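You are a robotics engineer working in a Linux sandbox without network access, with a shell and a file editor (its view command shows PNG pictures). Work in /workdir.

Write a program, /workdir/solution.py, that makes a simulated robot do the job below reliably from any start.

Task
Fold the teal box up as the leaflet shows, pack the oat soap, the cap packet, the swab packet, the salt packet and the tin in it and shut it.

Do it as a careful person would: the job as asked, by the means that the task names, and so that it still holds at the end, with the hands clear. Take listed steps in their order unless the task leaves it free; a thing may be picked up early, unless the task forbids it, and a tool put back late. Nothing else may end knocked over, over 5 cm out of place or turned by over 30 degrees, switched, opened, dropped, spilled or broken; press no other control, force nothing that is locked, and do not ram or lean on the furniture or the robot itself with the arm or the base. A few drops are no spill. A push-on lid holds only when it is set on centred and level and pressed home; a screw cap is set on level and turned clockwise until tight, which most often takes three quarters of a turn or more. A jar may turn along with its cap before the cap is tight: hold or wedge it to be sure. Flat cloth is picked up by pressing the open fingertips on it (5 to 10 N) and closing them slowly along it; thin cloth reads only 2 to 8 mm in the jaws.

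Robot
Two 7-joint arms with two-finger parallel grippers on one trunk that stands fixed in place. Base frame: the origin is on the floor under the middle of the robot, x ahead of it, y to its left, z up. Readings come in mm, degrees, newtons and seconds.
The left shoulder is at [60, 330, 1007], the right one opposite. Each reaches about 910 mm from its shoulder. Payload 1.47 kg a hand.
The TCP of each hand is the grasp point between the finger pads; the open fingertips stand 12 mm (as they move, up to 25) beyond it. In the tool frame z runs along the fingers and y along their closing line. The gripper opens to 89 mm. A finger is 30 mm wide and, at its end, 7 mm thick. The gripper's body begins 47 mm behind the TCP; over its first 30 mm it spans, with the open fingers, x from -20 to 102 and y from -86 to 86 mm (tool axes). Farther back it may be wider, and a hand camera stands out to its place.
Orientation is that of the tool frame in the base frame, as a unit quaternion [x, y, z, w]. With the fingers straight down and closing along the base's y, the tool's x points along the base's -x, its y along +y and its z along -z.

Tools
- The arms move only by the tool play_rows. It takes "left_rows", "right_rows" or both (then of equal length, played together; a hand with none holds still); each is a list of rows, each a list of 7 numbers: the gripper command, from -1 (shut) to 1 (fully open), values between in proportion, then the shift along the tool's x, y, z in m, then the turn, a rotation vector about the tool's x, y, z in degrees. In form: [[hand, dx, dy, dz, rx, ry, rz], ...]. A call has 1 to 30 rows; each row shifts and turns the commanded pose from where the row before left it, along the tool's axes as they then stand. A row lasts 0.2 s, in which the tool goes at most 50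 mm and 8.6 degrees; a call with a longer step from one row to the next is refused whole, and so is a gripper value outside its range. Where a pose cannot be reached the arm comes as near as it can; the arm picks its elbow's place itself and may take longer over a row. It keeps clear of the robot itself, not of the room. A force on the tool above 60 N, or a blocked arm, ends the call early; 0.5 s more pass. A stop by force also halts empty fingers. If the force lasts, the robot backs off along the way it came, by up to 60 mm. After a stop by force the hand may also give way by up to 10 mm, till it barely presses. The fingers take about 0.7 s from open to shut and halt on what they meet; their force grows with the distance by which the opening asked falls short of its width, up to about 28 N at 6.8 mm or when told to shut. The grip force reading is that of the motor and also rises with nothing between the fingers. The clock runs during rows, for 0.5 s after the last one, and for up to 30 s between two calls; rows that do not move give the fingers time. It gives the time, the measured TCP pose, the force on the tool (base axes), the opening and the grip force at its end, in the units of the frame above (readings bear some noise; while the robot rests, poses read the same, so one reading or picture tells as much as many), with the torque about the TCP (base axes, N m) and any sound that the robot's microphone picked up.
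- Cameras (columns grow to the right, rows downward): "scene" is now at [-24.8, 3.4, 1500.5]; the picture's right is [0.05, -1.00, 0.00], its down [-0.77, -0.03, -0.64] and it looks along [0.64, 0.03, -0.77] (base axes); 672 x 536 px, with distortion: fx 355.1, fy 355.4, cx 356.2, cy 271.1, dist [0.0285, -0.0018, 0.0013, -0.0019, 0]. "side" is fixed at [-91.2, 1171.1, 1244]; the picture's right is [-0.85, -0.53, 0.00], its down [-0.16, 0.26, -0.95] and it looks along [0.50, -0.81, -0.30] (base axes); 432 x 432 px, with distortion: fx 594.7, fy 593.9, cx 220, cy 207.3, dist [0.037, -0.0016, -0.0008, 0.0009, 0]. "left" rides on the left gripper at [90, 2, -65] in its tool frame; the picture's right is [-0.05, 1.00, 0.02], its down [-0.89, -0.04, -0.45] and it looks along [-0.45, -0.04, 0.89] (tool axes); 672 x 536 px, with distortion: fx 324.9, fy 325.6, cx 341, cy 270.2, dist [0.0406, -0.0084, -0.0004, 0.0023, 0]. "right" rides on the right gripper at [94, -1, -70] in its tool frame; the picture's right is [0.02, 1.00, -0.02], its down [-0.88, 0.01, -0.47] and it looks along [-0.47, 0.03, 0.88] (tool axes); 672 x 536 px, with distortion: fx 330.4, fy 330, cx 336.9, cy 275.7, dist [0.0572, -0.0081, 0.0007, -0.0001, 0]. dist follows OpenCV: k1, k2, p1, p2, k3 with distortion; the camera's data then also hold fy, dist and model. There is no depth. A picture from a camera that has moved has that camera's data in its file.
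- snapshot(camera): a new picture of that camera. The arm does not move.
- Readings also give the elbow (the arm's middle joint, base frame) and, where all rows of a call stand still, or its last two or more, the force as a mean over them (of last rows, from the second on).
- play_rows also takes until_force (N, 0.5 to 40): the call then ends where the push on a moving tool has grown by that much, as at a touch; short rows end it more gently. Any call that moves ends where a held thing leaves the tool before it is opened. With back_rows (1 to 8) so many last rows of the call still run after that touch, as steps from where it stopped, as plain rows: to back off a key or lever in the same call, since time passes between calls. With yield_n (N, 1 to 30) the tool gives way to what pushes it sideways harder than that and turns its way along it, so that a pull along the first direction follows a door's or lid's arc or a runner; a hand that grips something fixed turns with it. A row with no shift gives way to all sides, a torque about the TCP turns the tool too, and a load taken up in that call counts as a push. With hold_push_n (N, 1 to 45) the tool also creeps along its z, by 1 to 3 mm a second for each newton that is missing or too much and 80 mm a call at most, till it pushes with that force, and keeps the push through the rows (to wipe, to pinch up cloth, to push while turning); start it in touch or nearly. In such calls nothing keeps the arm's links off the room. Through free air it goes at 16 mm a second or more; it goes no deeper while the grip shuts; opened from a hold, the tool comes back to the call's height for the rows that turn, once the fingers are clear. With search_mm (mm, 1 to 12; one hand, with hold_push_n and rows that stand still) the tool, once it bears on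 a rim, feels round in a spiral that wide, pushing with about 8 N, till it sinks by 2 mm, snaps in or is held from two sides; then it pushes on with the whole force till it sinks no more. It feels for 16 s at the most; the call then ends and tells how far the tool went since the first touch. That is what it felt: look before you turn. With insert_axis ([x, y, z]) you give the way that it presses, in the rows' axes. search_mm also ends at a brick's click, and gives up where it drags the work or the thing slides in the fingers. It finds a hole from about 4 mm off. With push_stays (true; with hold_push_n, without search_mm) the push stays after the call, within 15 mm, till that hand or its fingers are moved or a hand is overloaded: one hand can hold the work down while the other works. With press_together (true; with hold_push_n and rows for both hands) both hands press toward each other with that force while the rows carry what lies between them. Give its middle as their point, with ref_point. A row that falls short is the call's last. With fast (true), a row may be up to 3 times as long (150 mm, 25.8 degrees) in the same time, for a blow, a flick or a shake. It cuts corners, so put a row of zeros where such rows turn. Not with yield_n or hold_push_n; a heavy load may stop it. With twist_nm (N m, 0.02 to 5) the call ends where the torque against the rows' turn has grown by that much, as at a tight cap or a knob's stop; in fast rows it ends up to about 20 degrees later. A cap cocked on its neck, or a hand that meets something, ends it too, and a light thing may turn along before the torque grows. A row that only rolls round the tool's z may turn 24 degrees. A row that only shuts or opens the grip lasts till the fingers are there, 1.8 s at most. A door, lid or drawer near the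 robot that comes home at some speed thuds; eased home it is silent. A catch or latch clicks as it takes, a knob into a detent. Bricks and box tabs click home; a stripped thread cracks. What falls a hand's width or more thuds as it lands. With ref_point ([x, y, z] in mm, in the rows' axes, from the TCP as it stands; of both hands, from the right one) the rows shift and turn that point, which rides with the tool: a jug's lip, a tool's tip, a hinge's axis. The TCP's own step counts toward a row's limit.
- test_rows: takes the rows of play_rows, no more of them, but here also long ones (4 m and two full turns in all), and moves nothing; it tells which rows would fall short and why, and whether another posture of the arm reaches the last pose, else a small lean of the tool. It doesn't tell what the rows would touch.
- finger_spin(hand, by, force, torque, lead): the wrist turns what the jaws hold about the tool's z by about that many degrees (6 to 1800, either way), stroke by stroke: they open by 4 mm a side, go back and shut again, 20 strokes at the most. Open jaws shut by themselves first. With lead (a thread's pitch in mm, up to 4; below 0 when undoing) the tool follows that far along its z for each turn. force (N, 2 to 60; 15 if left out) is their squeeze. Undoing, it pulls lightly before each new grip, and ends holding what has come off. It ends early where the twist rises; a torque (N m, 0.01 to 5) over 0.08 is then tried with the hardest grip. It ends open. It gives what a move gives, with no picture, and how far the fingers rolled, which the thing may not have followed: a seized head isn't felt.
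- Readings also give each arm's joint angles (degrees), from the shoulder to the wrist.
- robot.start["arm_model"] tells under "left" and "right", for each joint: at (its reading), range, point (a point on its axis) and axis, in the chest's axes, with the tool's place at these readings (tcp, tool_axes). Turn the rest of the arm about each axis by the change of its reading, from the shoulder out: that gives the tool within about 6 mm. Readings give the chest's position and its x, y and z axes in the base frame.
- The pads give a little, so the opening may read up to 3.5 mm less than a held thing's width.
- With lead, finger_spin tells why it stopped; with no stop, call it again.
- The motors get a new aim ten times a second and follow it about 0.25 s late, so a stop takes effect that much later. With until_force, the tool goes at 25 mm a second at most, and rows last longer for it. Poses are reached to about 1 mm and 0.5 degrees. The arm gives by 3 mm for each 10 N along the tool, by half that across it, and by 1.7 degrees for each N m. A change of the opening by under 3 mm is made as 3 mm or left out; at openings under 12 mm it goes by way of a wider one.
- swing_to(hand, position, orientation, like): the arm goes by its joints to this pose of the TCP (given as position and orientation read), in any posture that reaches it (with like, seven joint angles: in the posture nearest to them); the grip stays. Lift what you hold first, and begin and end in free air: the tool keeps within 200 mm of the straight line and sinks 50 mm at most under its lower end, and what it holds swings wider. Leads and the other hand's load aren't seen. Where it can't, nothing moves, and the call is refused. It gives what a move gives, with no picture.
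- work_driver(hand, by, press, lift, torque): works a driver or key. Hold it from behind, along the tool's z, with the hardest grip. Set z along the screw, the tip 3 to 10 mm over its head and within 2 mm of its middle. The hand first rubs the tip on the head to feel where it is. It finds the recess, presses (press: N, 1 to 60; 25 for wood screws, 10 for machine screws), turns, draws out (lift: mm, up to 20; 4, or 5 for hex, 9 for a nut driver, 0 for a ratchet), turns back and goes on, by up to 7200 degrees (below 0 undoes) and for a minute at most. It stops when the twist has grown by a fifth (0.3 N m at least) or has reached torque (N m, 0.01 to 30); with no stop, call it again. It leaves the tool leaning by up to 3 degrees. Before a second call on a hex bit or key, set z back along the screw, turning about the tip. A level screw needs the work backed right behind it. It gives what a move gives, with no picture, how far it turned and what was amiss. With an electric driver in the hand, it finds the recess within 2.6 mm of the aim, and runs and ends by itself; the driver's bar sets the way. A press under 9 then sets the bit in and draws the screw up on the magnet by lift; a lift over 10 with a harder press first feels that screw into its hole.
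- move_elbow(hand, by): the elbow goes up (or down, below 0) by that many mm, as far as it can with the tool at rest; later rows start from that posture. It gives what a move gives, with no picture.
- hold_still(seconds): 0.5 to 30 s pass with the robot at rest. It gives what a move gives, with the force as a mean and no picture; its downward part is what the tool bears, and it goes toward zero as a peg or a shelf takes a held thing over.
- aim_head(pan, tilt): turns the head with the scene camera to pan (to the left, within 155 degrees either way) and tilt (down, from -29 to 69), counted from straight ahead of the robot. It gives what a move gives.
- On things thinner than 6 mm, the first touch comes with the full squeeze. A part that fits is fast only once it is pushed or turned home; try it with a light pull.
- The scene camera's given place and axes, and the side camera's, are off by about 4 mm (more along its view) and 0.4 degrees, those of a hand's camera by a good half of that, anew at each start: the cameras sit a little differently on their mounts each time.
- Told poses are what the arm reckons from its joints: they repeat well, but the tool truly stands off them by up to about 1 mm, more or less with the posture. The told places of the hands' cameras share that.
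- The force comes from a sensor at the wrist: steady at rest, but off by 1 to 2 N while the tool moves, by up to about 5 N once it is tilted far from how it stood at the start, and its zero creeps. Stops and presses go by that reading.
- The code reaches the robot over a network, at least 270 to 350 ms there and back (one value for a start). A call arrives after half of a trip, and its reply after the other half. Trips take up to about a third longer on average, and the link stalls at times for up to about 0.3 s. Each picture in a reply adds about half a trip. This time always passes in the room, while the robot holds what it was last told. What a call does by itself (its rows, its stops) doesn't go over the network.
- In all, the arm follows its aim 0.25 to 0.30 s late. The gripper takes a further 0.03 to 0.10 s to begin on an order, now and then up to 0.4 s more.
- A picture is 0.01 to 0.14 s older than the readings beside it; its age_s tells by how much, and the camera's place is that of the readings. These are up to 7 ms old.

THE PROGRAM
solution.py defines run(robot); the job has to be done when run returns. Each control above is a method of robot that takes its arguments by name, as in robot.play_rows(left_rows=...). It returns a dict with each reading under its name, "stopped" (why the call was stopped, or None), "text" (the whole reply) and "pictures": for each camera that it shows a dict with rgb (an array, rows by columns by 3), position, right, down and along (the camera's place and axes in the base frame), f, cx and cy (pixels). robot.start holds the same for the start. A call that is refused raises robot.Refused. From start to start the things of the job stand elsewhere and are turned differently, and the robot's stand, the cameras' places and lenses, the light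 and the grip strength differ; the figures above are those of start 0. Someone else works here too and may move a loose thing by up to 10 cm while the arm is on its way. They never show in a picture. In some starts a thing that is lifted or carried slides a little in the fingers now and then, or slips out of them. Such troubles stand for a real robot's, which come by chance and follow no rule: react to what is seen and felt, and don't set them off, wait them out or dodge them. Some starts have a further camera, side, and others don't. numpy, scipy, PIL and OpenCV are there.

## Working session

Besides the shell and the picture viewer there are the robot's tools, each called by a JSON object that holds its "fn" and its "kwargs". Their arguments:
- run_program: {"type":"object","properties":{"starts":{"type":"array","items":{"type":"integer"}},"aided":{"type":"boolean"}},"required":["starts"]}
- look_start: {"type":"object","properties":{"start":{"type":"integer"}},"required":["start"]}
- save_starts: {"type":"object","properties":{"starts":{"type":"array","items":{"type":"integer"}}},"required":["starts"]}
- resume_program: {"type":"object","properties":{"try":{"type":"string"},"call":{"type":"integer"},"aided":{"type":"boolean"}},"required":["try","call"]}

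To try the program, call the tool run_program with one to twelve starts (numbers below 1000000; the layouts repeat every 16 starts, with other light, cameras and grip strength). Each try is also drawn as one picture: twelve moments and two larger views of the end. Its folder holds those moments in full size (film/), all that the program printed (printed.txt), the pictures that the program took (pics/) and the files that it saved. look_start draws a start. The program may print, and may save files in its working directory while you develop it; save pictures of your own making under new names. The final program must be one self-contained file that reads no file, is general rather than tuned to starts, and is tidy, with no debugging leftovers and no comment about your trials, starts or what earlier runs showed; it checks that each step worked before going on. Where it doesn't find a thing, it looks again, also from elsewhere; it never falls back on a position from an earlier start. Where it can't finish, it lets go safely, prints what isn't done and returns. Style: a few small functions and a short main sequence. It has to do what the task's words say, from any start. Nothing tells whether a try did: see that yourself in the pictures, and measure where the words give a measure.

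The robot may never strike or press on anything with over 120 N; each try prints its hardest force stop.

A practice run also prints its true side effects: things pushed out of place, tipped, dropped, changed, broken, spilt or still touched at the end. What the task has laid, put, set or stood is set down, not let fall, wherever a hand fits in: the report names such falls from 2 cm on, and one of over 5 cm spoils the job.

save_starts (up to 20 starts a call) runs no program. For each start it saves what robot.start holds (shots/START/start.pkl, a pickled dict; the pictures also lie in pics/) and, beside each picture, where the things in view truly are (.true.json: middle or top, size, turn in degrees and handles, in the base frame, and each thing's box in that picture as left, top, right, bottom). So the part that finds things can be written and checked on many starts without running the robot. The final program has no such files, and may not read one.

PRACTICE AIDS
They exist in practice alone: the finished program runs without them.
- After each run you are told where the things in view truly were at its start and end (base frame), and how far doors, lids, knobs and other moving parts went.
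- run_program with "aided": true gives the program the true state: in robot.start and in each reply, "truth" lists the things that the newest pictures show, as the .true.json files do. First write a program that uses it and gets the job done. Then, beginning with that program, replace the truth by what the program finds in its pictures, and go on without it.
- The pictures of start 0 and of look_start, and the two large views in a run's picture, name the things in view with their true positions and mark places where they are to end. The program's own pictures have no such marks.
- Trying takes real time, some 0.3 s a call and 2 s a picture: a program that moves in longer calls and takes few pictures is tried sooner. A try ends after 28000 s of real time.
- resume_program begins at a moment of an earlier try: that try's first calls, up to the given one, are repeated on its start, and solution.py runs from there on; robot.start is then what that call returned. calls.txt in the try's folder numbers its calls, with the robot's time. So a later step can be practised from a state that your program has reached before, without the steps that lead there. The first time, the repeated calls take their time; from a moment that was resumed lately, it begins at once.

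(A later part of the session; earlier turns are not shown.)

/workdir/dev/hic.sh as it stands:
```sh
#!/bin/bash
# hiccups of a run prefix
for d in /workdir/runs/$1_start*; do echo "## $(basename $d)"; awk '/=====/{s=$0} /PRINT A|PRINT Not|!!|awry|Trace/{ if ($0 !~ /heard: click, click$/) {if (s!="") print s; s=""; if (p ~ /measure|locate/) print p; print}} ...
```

{"fn": "run_program", "kwargs": {"starts": [310,400,401,402,403,404,405,406], "aided": true}}

```text
start 310: the program ran to its end; ended at 1390 s after 682 calls; force stops 0; side effects: none; picture: runs/089_start310/film.png
truly, at the start (base frame, mm): teal box middle [436.0, 95.0, 739.0], turned 148.0 degrees; oat soap middle [443.0, 344.0, 748.0], turned 109.0 degrees; teal box inside top [435.0, 94.0, 740.0], turned 148.0 degrees; cap packet middle [556.0, 359.0, 747.0], turned -136.0 degrees; swab packet middle [576.0, -490.0, 747.0], turned 170.0 degrees; salt packet middle [702.0, -255.0, 748.0], turned 19.0 degrees; tin middle [408.0, -312.0, 748.0], turned 176.0 degrees; teal box right front ear middle [402.0, 250.0, 739.0], turned to -0.0 degrees (shut 90.0, open 0.0); teal box front wall middle [496.0, 192.0, 739.0], turned to -0.0 degrees (shut 90.0, open 0.0); teal box wall top middle [511.0, 217.0, 739.0], turned to -0.0 degrees (shut 90.0, open 0.0); teal box inner wall middle [527.0, 242.0, 739.0], turned to -0.0 degrees (shut 90.0, open 0.0); teal box left lid wing middle [402.0, -153.0, 739.0], turned to 0.0 degrees (shut 90.0, open 0.0); teal box right side middle [342.0, 153.0, 739.0], turned to -0.0 degrees (shut 90.0, open 0.0); teal box left back ear middle [470.0, -59.0, 739.0], turned to 0.0 degrees (shut 90.0, open 0.0); teal box left front ear middle [590.0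, 134.0, 739.0], turned to -0.0 degrees (shut 90.0, open 0.0); teal box left side middle [530.0, 37.0, 739.0], turned to -0.0 degrees (shut 90.0, open 0.0)
truly, at the end (base frame, mm): teal box middle [393.0, 123.0, 739.0], turned -180.0 degrees; oat soap middle [343.0, 149.0, 750.0], turned 89.0 degrees; teal box inside top [393.0, 122.0, 740.0], turned -180.0 degrees; cap packet middle [357.0, 71.0, 749.0], turned -90.0 degrees; swab packet middle [391.0, 150.0, 749.0], turned -88.0 degrees; salt packet middle [438.0, 147.0, 750.0], turned 90.0 degrees; tin middle [430.0, 71.0, 750.0], turned -20.0 degrees
truly, parts that move: teal box right front ear turns from 90 (shut) to 0 (open) degrees: -0 at the start, -36.6 to 163 on the way, 89.6 at the end; teal box front wall turns from 90 (shut) to 0 (open) degrees: -0 at the start, -0 to 90.8 on the way, 89.5 at the end; teal box wall top turns from 90 (shut) to 0 (open) degrees: -0 at the start, -0 to 90.4 on the way, 87.7 at the end; teal box inner wall turns from 90 (shut) to 0 (open) degrees: -0 at the start, -0 to 105.4 on the way, 91.5 at the end; teal box left lid wing turns from 90 (shut) to 0 (open) degrees: 0 at the start, 0 to 163.3 on the way, 95.5 at the end; teal box right side turns from 90 (shut) to 0 (open) degrees: -0 at the start, -0 to 152.1 on the way, 90.1 at the end; teal box left back ear turns from 90 (shut) to 0 (open) degrees: 0 at the start, -44.4 to 156.9 on the way, 89.5 at the end; teal box left front ear turns from 90 (shut) to 0 (open) degrees: -0 at the start, -44.5 to 163 on the way, 89.6 at the end
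The box is folded, packed and shut.

start 400: the program ran to its end; ended at 1684 s after 822 calls; force stops 0; side effects: none; picture: runs/089_start400/film.png
truly, at the start (base frame, mm): teal box middle [584.0, 24.0, 744.0], turned 27.0 degrees; oat soap middle [700.0, 462.0, 752.0], turned 68.0 degrees; teal box inside top [583.0, 25.0, 745.0], turned 27.0 degrees; cap packet middle [617.0, -381.0, 752.0], turned -132.0 degrees; swab packet middle [457.0, 432.0, 752.0], turned 65.0 degrees; salt packet middle [766.0, -243.0, 753.0], turned 56.0 degrees; tin middle [596.0, -233.0, 752.0], turned 86.0 degrees; teal box inner wall middle [662.0, -129.0, 744.0], turned to -0.0 degrees (shut 90.0, open 0.0); teal box left front ear middle [538.0, -127.0, 744.0], turned to -0.0 degrees (shut 90.0, open 0.0); teal box wall top middle [649.0, -103.0, 744.0], turned to -0.0 degrees (shut 90.0, open 0.0); teal box front wall middle [636.0, -77.0, 744.0], turned to -0.0 degrees (shut 90.0, open 0.0); teal box left lid wing middle [389.0, 181.0, 744.0], turned to 0.0 degrees (shut 90.0, open 0.0); teal box lid middle [481.0, 224.0, 744.0], turned to 0.0 degrees (shut 90.0, open 0.0); teal box left back ear middle [434.0, 75.0, 744.0], turned to 0.0 degrees (shut 90.0, open 0.0); teal box lid flap middle [432.0, 319.0, 744.0], turned to 0.0 degrees (shut 90.0, open 0.0); teal box back wall middle [531.0, 126.0, 744.0], turned to -0.0 degrees (shut 90.0, open 0.0)
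truly, at the end (base frame, mm): teal box middle [450.0, -121.0, 744.0], turned -1.0 degrees; oat soap middle [404.0, -141.0, 754.0], turned 89.0 degrees; teal box inside top [450.0, -120.0, 745.0], turned -1.0 degrees; cap packet middle [414.0, -69.0, 754.0], turned 178.0 degrees; swab packet middle [449.0, -149.0, 754.0], turned -91.0 degrees; salt packet middle [496.0, -145.0, 755.0], turned 89.0 degrees; tin middle [490.0, -69.0, 754.0], turned 62.0 degrees
truly, parts that move: teal box inner wall turns from 90 (shut) to 0 (open) degrees: -0 at the start, -0 to 100 on the way, 91.3 at the end; teal box left front ear turns from 90 (shut) to 0 (open) degrees: -0 at the start, -50.5 to 157.7 on the way, 89.6 at the end; teal box wall top turns from 90 (shut) to 0 (open) degrees: -0 at the start, -0.2 to 98.8 on the way, 88 at the end; teal box front wall turns from 90 (shut) to 0 (open) degrees: -0 at the start, -0 to 90.9 on the way, 89.5 at the end; teal box left lid wing turns from 90 (shut) to 0 (open) degrees: 0 at the start, 0 to 160.1 on the way, 93.6 at the end; teal box lid turns from 90 (shut) to 0 (open) degrees: 0 at the start, -1.4 to 92.3 on the way, 92.3 at the end; teal box left back ear turns from 90 (shut) to 0 (open) degrees: 0 at the start, -50.5 to 156.1 on the way, 89.5 at the end; teal box lid flap turns from 90 (shut) to 0 (open) degrees: 0 at the start, 0 to 102.1 on the way, 87.6 at the end
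A step went wrong: the near side sprang back too far.
A step went wrong: stopped in row 3 (left hand): the held thing left the tool; the commanded pose is now the measured one.
A step went wrong: stopped in row 20 (left hand): the held thing left the tool; the commanded pose is now the measured one.
The box is folded, packed and shut.

start 401: the program ran to its end; ended at 1449 s after 712 calls; force stops 0; side effects: none; picture: runs/089_start401/film.png
truly, at the start (base frame, mm): teal box middle [609.0, -215.0, 746.0], turned -15.0 degrees; oat soap middle [825.0, 206.0, 755.0], turned 73.0 degrees; teal box inside top [609.0, -213.0, 747.0], turned -15.0 degrees; cap packet middle [539.0, -588.0, 754.0], turned -31.0 degrees; swab packet middle [454.0, -450.0, 754.0], turned 98.0 degrees; salt packet middle [597.0, 237.0, 755.0], turned -133.0 degrees; tin middle [754.0, -457.0, 755.0], turned -32.0 degrees; teal box left front ear middle [473.0, -297.0, 746.0], turned to -0.0 degrees (shut 90.0, open 0.0); teal box left back ear middle [531.0, -77.0, 746.0], turned to 0.0 degrees (shut 90.0, open 0.0); teal box left lid wing middle [569.0, 32.0, 746.0], turned to 0.0 degrees (shut 90.0, open 0.0); teal box left side middle [502.0, -186.0, 746.0], turned to -0.0 degrees (shut 90.0, open 0.0); teal box inner wall middle [565.0, -382.0, 746.0], turned to -0.0 degrees (shut 90.0, open 0.0); teal box wall top middle [572.0, -353.0, 746.0], turned to -0.0 degrees (shut 90.0, open 0.0); teal box lid middle [666.0, 3.0, 746.0], turned to 0.0 degrees (shut 90.0, open 0.0); teal box back wall middle [638.0, -104.0, 746.0], turned to -0.0 degrees (shut 90.0, open 0.0); teal box front wall middle [580.0, -325.0, 746.0], turned to -0.0 degrees (shut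 90.0, open 0.0)
truly, at the end (base frame, mm): teal box middle [508.0, -114.0, 746.0], turned -4.0 degrees; oat soap middle [458.0, -137.0, 757.0], turned 86.0 degrees; teal box inside top [508.0, -113.0, 747.0], turned -4.0 degrees; cap packet middle [477.0, -62.0, 756.0], turned -95.0 degrees; swab packet middle [504.0, -145.0, 756.0], turned 86.0 degrees; salt packet middle [551.0, -143.0, 757.0], turned -93.0 degrees; tin middle [544.0, -68.0, 757.0], turned -117.0 degrees
truly, parts that move: teal box left front ear turns from 90 (shut) to 0 (open) degrees: -0 at the start, -39.8 to 158.9 on the way, 89.6 at the end; teal box left back ear turns from 90 (shut) to 0 (open) degrees: 0 at the start, -39.7 to 162.9 on the way, 89.8 at the end; teal box left lid wing turns from 90 (shut) to 0 (open) degrees: 0 at the start, 0 to 162.8 on the way, 95.2 at the end; teal box left side turns from 90 (shut) to 0 (open) degrees: -0 at the start, -0 to 152.8 on the way, 89.6 at the end; teal box inner wall turns from 90 (shut) to 0 (open) degrees: -0 at the start, -0 to 104.3 on the way, 91.2 at the end; teal box wall top turns from 90 (shut) to 0 (open) degrees: -0 at the start, -0 to 98.9 on the way, 88 at the end; teal box lid turns from 90 (shut) to 0 (open) degrees: 0 at the start, -1.5 to 94.1 on the way, 94.1 at the end; teal box back wall turns from 90 (shut) to 0 (open) degrees: -0 at the start, -0.1 to 90.5 on the way, 87.9 at the end
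A step went wrong: the near side sprang back too far.
The box is folded, packed and shut.

start 402: the program ran to its end; ended at 1435 s after 695 calls; force stops 0; side effects: none; picture: runs/089_start402/film.png
truly, at the start (base frame, mm): teal box middle [537.0, -25.0, 740.0], turned 31.0 degrees; oat soap middle [438.0, 391.0, 748.0], turned 14.0 degrees; teal box inside top [536.0, -24.0, 741.0], turned 31.0 degrees; cap packet middle [702.0, -275.0, 748.0], turned 3.0 degrees; swab packet middle [844.0, -213.0, 748.0], turned 38.0 degrees; salt packet middle [504.0, -289.0, 748.0], turned 47.0 degrees; tin middle [569.0, 358.0, 748.0], turned -33.0 degrees; teal box left front ear middle [500.0, -179.0, 740.0], turned to -0.0 degrees (shut 90.0, open 0.0); teal box left side middle [441.0, -81.0, 740.0], turned to 0.0 degrees (shut 90.0, open 0.0); teal box lid middle [422.0, 169.0, 740.0], turned to -0.0 degrees (shut 90.0, open 0.0); teal box lid flap middle [368.0, 260.0, 740.0], turned to 0.0 degrees (shut 90.0, open 0.0); teal box right lid wing middle [508.0, 223.0, 740.0], turned to 0.0 degrees (shut 90.0, open 0.0); teal box front wall middle [595.0, -123.0, 740.0], turned to -0.0 degrees (shut 90.0, open 0.0); teal box wall top middle [610.0, -149.0, 740.0], turned to -0.0 degrees (shut 90.0, open 0.0); teal box left lid wing middle [333.0, 120.0, 740.0], turned to 0.0 degrees (shut 90.0, open 0.0); teal box left back ear middle [384.0, 17.0, 740.0], turned to 0.0 degrees (shut 90.0, open 0.0)
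truly, at the end (base frame, mm): teal box middle [499.0, -118.0, 740.0], turned 2.0 degrees; oat soap middle [454.0, -146.0, 750.0], turned -87.0 degrees; teal box inside top [499.0, -116.0, 741.0], turned 2.0 degrees; cap packet middle [463.0, -64.0, 750.0], turned -88.0 degrees; swab packet middle [502.0, -144.0, 750.0], turned -88.0 degrees; salt packet middle [545.0, -142.0, 750.0], turned 92.0 degrees; tin middle [533.0, -65.0, 750.0], turned -136.0 degrees
truly, parts that move: teal box left front ear turns from 90 (shut) to 0 (open) degrees: -0 at the start, -34.1 to 157.2 on the way, 89.6 at the end; teal box left side turns from 90 (shut) to 0 (open) degrees: 0 at the start, 0 to 151.6 on the way, 89.6 at the end; teal box lid turns from 90 (shut) to 0 (open) degrees: -0 at the start, -4.4 to 92.6 on the way, 92.6 at the end; teal box lid flap turns from 90 (shut) to 0 (open) degrees: 0 at the start, 0 to 105.6 on the way, 87.6 at the end; teal box right lid wing turns from 90 (shut) to 0 (open) degrees: 0 at the start, 0 to 163 on the way, 95.3 at the end; teal box front wall turns from 90 (shut) to 0 (open) degrees: -0 at the start, -0 to 90.6 on the way, 89.5 at the end; teal box wall top turns from 90 (shut) to 0 (open) degrees: -0 at the start, -0 to 98.1 on the way, 87.8 at the end; teal box left lid wing turns from 90 (shut) to 0 (open) degrees: 0 at the start, 0 to 161.1 on the way, 94.3 at the end
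The box is folded, packed and shut.

start 403: the program ran to its end; ended at 1456 s after 694 calls; force stops 0; side effects: none; picture: runs/089_start403/film.png
truly, at the start (base frame, mm): teal box middle [446.0, -73.0, 750.0], turned -21.0 degrees; oat soap middle [381.0, -348.0, 759.0], turned 174.0 degrees; teal box inside top [447.0, -72.0, 751.0], turned -21.0 degrees; cap packet middle [494.0, 341.0, 758.0], turned -98.0 degrees; swab packet middle [567.0, -319.0, 759.0], turned 68.0 degrees; salt packet middle [652.0, 328.0, 759.0], turned -27.0 degrees; tin middle [627.0, -388.0, 758.0], turned -40.0 degrees; teal box inner wall middle [385.0, -234.0, 750.0], turned to -0.0 degrees (shut 90.0, open 0.0); teal box back wall middle [487.0, 33.0, 750.0], turned to -0.0 degrees (shut 90.0, open 0.0); teal box left back ear middle [384.0, 72.0, 750.0], turned to 0.0 degrees (shut 90.0, open 0.0); teal box wall top middle [395.0, -207.0, 750.0], turned to -0.0 degrees (shut 90.0, open 0.0); teal box right front ear middle [509.0, -219.0, 750.0], turned to -0.0 degrees (shut 90.0, open 0.0); teal box lid middle [527.0, 137.0, 750.0], turned to 0.0 degrees (shut 90.0, open 0.0); teal box left lid wing middle [433.0, 176.0, 750.0], turned to 0.0 degrees (shut 90.0, open 0.0); teal box front wall middle [406.0, -180.0, 750.0], turned to -0.0 degrees (shut 90.0, open 0.0); teal box left side middle [343.0, -34.0, 750.0], turned to -0.0 degrees (shut 90.0, open 0.0)
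truly, at the end (base frame, mm): teal box middle [396.0, -122.0, 750.0], turned 3.0 degrees; oat soap middle [351.0, -150.0, 761.0], turned -86.0 degrees; teal box inside top [396.0, -121.0, 751.0], turned 3.0 degrees; cap packet middle [360.0, -70.0, 760.0], turned 93.0 degrees; swab packet middle [398.0, -149.0, 761.0], turned 93.0 degrees; salt packet middle [443.0, -144.0, 761.0], turned -87.0 degrees; tin middle [429.0, -70.0, 760.0], turned -102.0 degrees; teal box wall top middle [400.0, -207.0, 805.0], turned to 87.6 degrees (shut 90.0, open 0.0)
truly, parts that move: teal box inner wall turns from 90 (shut) to 0 (open) degrees: -0 at the start, -0 to 105 on the way, 91.7 at the end; teal box back wall turns from 90 (shut) to 0 (open) degrees: -0 at the start, -0.2 to 90.5 on the way, 88.4 at the end; teal box left back ear turns from 90 (shut) to 0 (open) degrees: 0 at the start, -44.8 to 159.1 on the way, 91.9 at the end; teal box wall top turns from 90 (shut) to 0 (open) degrees: -0 at the start, -0.3 to 98.7 on the way, 87.6 at the end; teal box right front ear turns from 90 (shut) to 0 (open) degrees: -0 at the start, -39.4 to 159.7 on the way, 89.6 at the end; teal box lid turns from 90 (shut) to 0 (open) degrees: 0 at the start, -1.4 to 93.4 on the way, 93.4 at the end; teal box left lid wing turns from 90 (shut) to 0 (open) degrees: 0 at the start, 0 to 162.6 on the way, 95.3 at the end; teal box front wall turns from 90 (shut) to 0 (open) degrees: -0 at the start, -0 to 90.7 on the way, 89.5 at the end
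The box is folded, packed and shut.

start 404: the program ran to its end; ended at 1537 s after 721 calls; force stops 0; side effects: guest buds broken; picture: runs/089_start404/film.png
truly, at the start (base frame, mm): teal box middle [592.0, -180.0, 738.0], turned 9.0 degrees; oat soap middle [724.0, 234.0, 747.0], turned -143.0 degrees; teal box inside top [591.0, -179.0, 739.0], turned 9.0 degrees; cap packet middle [424.0, -362.0, 746.0], turned 85.0 degrees; swab packet middle [567.0, 217.0, 746.0], turned 88.0 degrees; salt packet middle [560.0, -439.0, 747.0], turned 28.0 degrees; tin middle [611.0, -552.0, 747.0], turned -173.0 degrees; teal box left lid wing middle [456.0, 30.0, 738.0], turned to 0.0 degrees (shut 90.0, open 0.0); teal box lid middle [557.0, 42.0, 738.0], turned to 0.0 degrees (shut 90.0, open 0.0); teal box left back ear middle [465.0, -85.0, 738.0], turned to 0.0 degrees (shut 90.0, open 0.0); teal box lid flap middle [541.0, 147.0, 738.0], turned to 0.0 degrees (shut 90.0, open 0.0); teal box back wall middle [574.0, -67.0, 738.0], turned to -0.0 degrees (shut 90.0, open 0.0); teal box right lid wing middle [657.0, 61.0, 738.0], turned to 0.0 degrees (shut 90.0, open 0.0); teal box left side middle [482.0, -197.0, 738.0], turned to -0.0 degrees (shut 90.0, open 0.0); teal box right back ear middle [683.0, -51.0, 738.0], turned to 0.0 degrees (shut 90.0, open 0.0); teal box right side middle [701.0, -163.0, 738.0], turned to -0.0 degrees (shut 90.0, open 0.0)
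truly, at the end (base frame, mm): teal box middle [513.0, -127.0, 738.0], turned -7.0 degrees; oat soap middle [464.0, -148.0, 749.0], turned -96.0 degrees; teal box inside top [513.0, -126.0, 739.0], turned -7.0 degrees; cap packet middle [485.0, -74.0, 748.0], turned 82.0 degrees; swab packet middle [510.0, -152.0, 748.0], turned -97.0 degrees; salt packet middle [555.0, -160.0, 749.0], turned 82.0 degrees; tin middle [555.0, -82.0, 749.0], turned 111.0 degrees
truly, parts that move: teal box left lid wing turns from 90 (shut) to 0 (open) degrees: 0 at the start, 0 to 161.9 on the way, 94.9 at the end; teal box lid turns from 90 (shut) to 0 (open) degrees: 0 at the start, -1.5 to 91.9 on the way, 91.9 at the end; teal box left back ear turns from 90 (shut) to 0 (open) degrees: 0 at the start, -45.5 to 168.4 on the way, 92.4 at the end; teal box lid flap turns from 90 (shut) to 0 (open) degrees: 0 at the start, 0 to 104.1 on the way, 88 at the end; teal box back wall turns from 90 (shut) to 0 (open) degrees: -0 at the start, -0.2 to 90.6 on the way, 87.9 at the end; teal box right lid wing turns from 90 (shut) to 0 (open) degrees: 0 at the start, 0 to 161.3 on the way, 94.3 at the end; teal box left side turns from 90 (shut) to 0 (open) degrees: -0 at the start, -0 to 154.1 on the way, 90.5 at the end; teal box right back ear turns from 90 (shut) to 0 (open) degrees: 0 at the start, -33.4 to 154.8 on the way, 89.5 at the end
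A step went wrong: stopped in row 5 (left hand): the held thing left the tool; the commanded pose is now the measured one.
The box is folded, packed and shut.

start 405: the program ran to its end; ended at 1588 s after 755 calls; force stops 0; side effects: none; picture: runs/089_start405/film.png
truly, at the start (base frame, mm): teal box middle [491.0, 7.0, 750.0], turned -21.0 degrees; oat soap middle [637.0, -168.0, 759.0], turned 4.0 degrees; teal box inside top [491.0, 8.0, 751.0], turned -21.0 degrees; cap packet middle [588.0, -345.0, 758.0], turned 9.0 degrees; swab packet middle [476.0, -343.0, 759.0], turned 18.0 degrees; salt packet middle [478.0, 422.0, 759.0], turned 35.0 degrees; tin middle [700.0, 376.0, 758.0], turned 157.0 degrees; teal box right front ear middle [552.0, -139.0, 750.0], turned to -0.0 degrees (shut 90.0, open 0.0); teal box left back ear middle [429.0, 153.0, 750.0], turned to 0.0 degrees (shut 90.0, open 0.0); teal box left lid wing middle [479.0, 257.0, 750.0], turned to 0.0 degrees (shut 90.0, open 0.0); teal box inner wall middle [428.0, -154.0, 750.0], turned to -0.0 degrees (shut 90.0, open 0.0); teal box back wall middle [532.0, 113.0, 750.0], turned to -0.0 degrees (shut 90.0, open 0.0); teal box wall top middle [439.0, -127.0, 750.0], turned to -0.0 degrees (shut 90.0, open 0.0); teal box left side middle [388.0, 47.0, 750.0], turned to -0.0 degrees (shut 90.0, open 0.0); teal box lid middle [572.0, 216.0, 750.0], turned to 0.0 degrees (shut 90.0, open 0.0); teal box front wall middle [449.0, -100.0, 750.0], turned to -0.0 degrees (shut 90.0, open 0.0)
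truly, at the end (base frame, mm): teal box middle [407.0, -120.0, 750.0], turned -6.0 degrees; oat soap middle [359.0, -140.0, 761.0], turned 84.0 degrees; teal box inside top [407.0, -119.0, 751.0], turned -6.0 degrees; cap packet middle [377.0, -65.0, 760.0], turned -97.0 degrees; swab packet middle [404.0, -146.0, 761.0], turned 83.0 degrees; salt packet middle [446.0, -149.0, 761.0], turned -96.0 degrees; tin middle [448.0, -72.0, 760.0], turned 43.0 degrees
truly, parts that move: teal box right front ear turns from 90 (shut) to 0 (open) degrees: -0 at the start, -31.5 to 153.9 on the way, 89.6 at the end; teal box left back ear turns from 90 (shut) to 0 (open) degrees: 0 at the start, -43.5 to 160.8 on the way, 91.9 at the end; teal box left lid wing turns from 90 (shut) to 0 (open) degrees: 0 at the start, 0 to 161.1 on the way, 94.3 at the end; teal box inner wall turns from 90 (shut) to 0 (open) degrees: -0 at the start, -0 to 104.6 on the way, 92.3 at the end; teal box back wall turns from 90 (shut) to 0 (open) degrees: -0 at the start, -0.5 to 90.5 on the way, 90 at the end; teal box wall top turns from 90 (shut) to 0 (open) degrees: -0 at the start, -0.2 to 94.9 on the way, 87 at the end; teal box left side turns from 90 (shut) to 0 (open) degrees: -0 at the start, -0 to 153.7 on the way, 89.5 at the end; teal box lid turns from 90 (shut) to 0 (open) degrees: 0 at the start, -1.4 to 92.1 on the way, 92.1 at the end
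A step went wrong: it found no way there; nothing moved.
A step went wrong: the swab packet has moved.
The box is folded, packed and shut.

start 406: the program ran to its end; ended at 1542 s after 757 calls; force stops 0; side effects: none; picture: runs/089_start406/film.png
truly, at the start (base frame, mm): teal box middle [436.0, 95.0, 739.0], turned 148.0 degrees; oat soap middle [443.0, 344.0, 748.0], turned 109.0 degrees; teal box inside top [435.0, 94.0, 740.0], turned 148.0 degrees; cap packet middle [556.0, 359.0, 747.0], turned -136.0 degrees; swab packet middle [576.0, -490.0, 747.0], turned 170.0 degrees; salt packet middle [702.0, -255.0, 748.0], turned 19.0 degrees; tin middle [408.0, -312.0, 748.0], turned 176.0 degrees; teal box inner wall middle [527.0, 242.0, 739.0], turned to -0.0 degrees (shut 90.0, open 0.0); teal box wall top middle [511.0, 217.0, 739.0], turned to -0.0 degrees (shut 90.0, open 0.0); teal box front wall middle [496.0, 192.0, 739.0], turned to -0.0 degrees (shut 90.0, open 0.0); teal box left lid wing middle [402.0, -153.0, 739.0], turned to 0.0 degrees (shut 90.0, open 0.0); teal box left front ear middle [590.0, 134.0, 739.0], turned to -0.0 degrees (shut 90.0, open 0.0); teal box right front ear middle [402.0, 250.0, 739.0], turned to -0.0 degrees (shut 90.0, open 0.0); teal box left back ear middle [470.0, -59.0, 739.0], turned to 0.0 degrees (shut 90.0, open 0.0); leaflet middle [760.0, 83.0, 870.0], turned -106.0 degrees; teal box lid middle [318.0, -96.0, 739.0], turned to -0.0 degrees (shut 90.0, open 0.0)
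truly, at the end (base frame, mm): teal box middle [405.0, 122.0, 739.0], turned 179.0 degrees; oat soap middle [360.0, 147.0, 750.0], turned 89.0 degrees; teal box inside top [405.0, 120.0, 740.0], turned 179.0 degrees; cap packet middle [371.0, 71.0, 749.0], turned -91.0 degrees; swab packet middle [404.0, 147.0, 749.0], turned -91.0 degrees; salt packet middle [451.0, 146.0, 750.0], turned 89.0 degrees; tin middle [444.0, 71.0, 750.0], turned -16.0 degrees
truly, parts that move: teal box inner wall turns from 90 (shut) to 0 (open) degrees: -0 at the start, -0 to 105.5 on the way, 91.2 at the end; teal box wall top turns from 90 (shut) to 0 (open) degrees: -0 at the start, -0.1 to 98.5 on the way, 88 at the end; teal box front wall turns from 90 (shut) to 0 (open) degrees: -0 at the start, -0 to 90.7 on the way, 89.5 at the end; teal box left lid wing turns from 90 (shut) to 0 (open) degrees: 0 at the start, 0 to 162.9 on the way, 95.1 at the end; teal box left front ear turns from 90 (shut) to 0 (open) degrees: -0 at the start, -49.2 to 151.4 on the way, 89.6 at the end; teal box right front ear turns from 90 (shut) to 0 (open) degrees: -0 at the start, -46.9 to 164.2 on the way, 89.6 at the end; teal box left back ear turns from 90 (shut) to 0 (open) degrees: 0 at the start, -49.1 to 166.6 on the way, 92 at the end; teal box lid turns from 90 (shut) to 0 (open) degrees: -0 at the start, -1.4 to 93.8 on the way, 93.8 at the end
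A step went wrong: the tin has moved.
A step went wrong: stopped in row 13 (left hand): the held thing left the tool; the commanded pose is now the measured one.
The box is folded, packed and shut.
```

```bash
cd /workdir; ls runs | tail -12; grep -E ' grip |crack|left the tool' runs/089_start404/log.txt; dev/hic.sh 089
```

```text
086_start313
086_start319
087_start306
088_start306
089_start310
089_start400
089_start401
089_start402
089_start403
089_start404
089_start405
089_start406
[33 t86] grip cap packet est 46.7 asked 46.0 gap 48.6 N 5.2 ('s', 4.0)
[57 t134]   !! ['move_thing', 'pick_up'] heard: crack stopped in row 5 (left hand): the held thing left the tool; the commanded pose is now the measured one
[60 t141] PRINT A step went wrong: stopped in row 5 (left hand): the held thing left the tool; the commanded pose is now the measured one. |  ['clear_away', 'move_thing', 'move_thing', 'pick_up', 'follow', 'follow']
[91 t190] grip swab packet est 31.8 asked 25.2 gap 26.2 N 2.3 ('s', 6.8)
[109 t230] grip oat soap est 58.8 asked 55.3 gap 59.5 N 7.8 ('s', 4.7)
[129 t271] grip salt packet est 50.4 asked 49.6 gap 52.5 N 3.8 ('s', 3.4)
[351 t756]   !! ['roll_over', 'close'] stopped in row 30 (right hand): the held thing left the tool; the commanded pose is now the measured one
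[532 t1132] grip cap packet est 46.7 asked 46.0 gap 48.6 N 4.5 ('s', 4.0)
[553 t1177] grip tin est 43.6 asked 42.8 gap 47.2 N 20.0 ('s', 5.2)
[578 t1236] grip swab packet est 31.8 asked 25.2 gap 26.2 N 2.6 ('s', 6.8)
[604 t1296] grip oat soap est 58.8 asked 55.3 gap 59.1 N 8.2 ('s', 4.7)
[628 t1351] grip salt packet est 50.4 asked 48.9 gap 52.1 N 5.8 ('s', 4.1)
## 089_start310
## 089_start400
[84] ===== fold_up near side
[114] measure near side 3.0 | 
[114] PRINT the near side sprang back too far. |  ['fold_up', 'check']
[571] ===== pack swab packet
[582]   !! ['move_thing', 'carry'] stopped in row 3 (left hand): the held thing left the tool
[582]   !! ['move_thing', 'carry'] stopped in row 3 (left hand): the held thing left the tool
[585] PRINT stopped in row 3 (left hand): the held thing left the tool. | fW=94 FL=50 nW=94 ['pack', 'move_thing', 'move_thing', 'carry', 'follow', 'follow']
[634]   !! ['move_thing', 'carry'] stopped in row 20 (left hand): the held thing left the tool
[634]   !! ['move_thing', 'carry'] stopped in row 20 (left hand): the held thing left the tool
[637] PRINT stopped in row 20 (left hand): the held thing left the tool. | fS=90 fFE=90 fBE=90 FW=90 WT=88 IW=91 nS=91 nFE=90 nBE=90 ['pack', 'move_thing', 'move_thing', 'carry', 'follow', 'follow']
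[709] ===== pack salt packet
[713] grasp awry 56 5 room 30 [ 0.   0.  15.1] 78
## 089_start401
[69] ===== fold_up near side
[102] measure near side 6.0 | nS=4
[102] PRINT the near side sprang back too far. | nS=4 ['fold_up', 'check']
[568] ===== pack oat soap
[574] grasp awry 63 20 room 30 [ 0.   0.  13.9] 85
## 089_start402
[534] ===== pack swab packet
[538] grasp awry 36 25 room 30 [ 0.   0.  17.9] 58
## 089_start403
## 089_start404
[47] ===== clear_away swab packet
[57]   !! ['move_thing', 'pick_up'] heard: crack stopped in row 5 (left hand): the held thing left the tool
[57]   !! ['move_thing', 'pick_up'] heard: crack stopped in row 5 (left hand): the held thing left the tool
[60] PRINT stopped in row 5 (left hand): the held thing left the tool. |  ['clear_away', 'move_thing', 'move_thing', 'pick_up', 'follow', 'follow']
[348] ===== roll_over inner wall
[351]   !! ['roll_over', 'close'] stopped in row 30 (right hand): the held thing left the tool
## 089_start405
[1] ===== survey
[21] PRINT it found no way there; nothing moved. |  ['survey', 'park', 'settle', 'call', 'call', '_answer']
[80] ===== clear_away swab packet
[91] PRINT the swab packet has moved. |  ['clear_away', 'move_thing', 'move_thing', 'pick_up']
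## 089_start406
[505] ===== pack tin
[516] PRINT the tin has moved. | fBE=95 BW=31 fW=95 FL=49 nBE=96 nW=95 ['pack', 'move_thing', 'move_thing', 'pick_up']
[592] ===== pack oat soap
[602]   !! ['move_thing', 'carry'] stopped in row 13 (left hand): the held thing left the tool
[602]   !! ['move_thing', 'carry'] stopped in row 13 (left hand): the held thing left the tool
[605] PRINT stopped in row 13 (left hand): the held thing left the tool. | fS=89 fFE=90 fBE=95 FW=90 WT=88 IW=91 nS=91 nFE=90 nBE=96 ['pack', 'move_thing', 'move_thing', 'carry', 'follow', 'follow']
```

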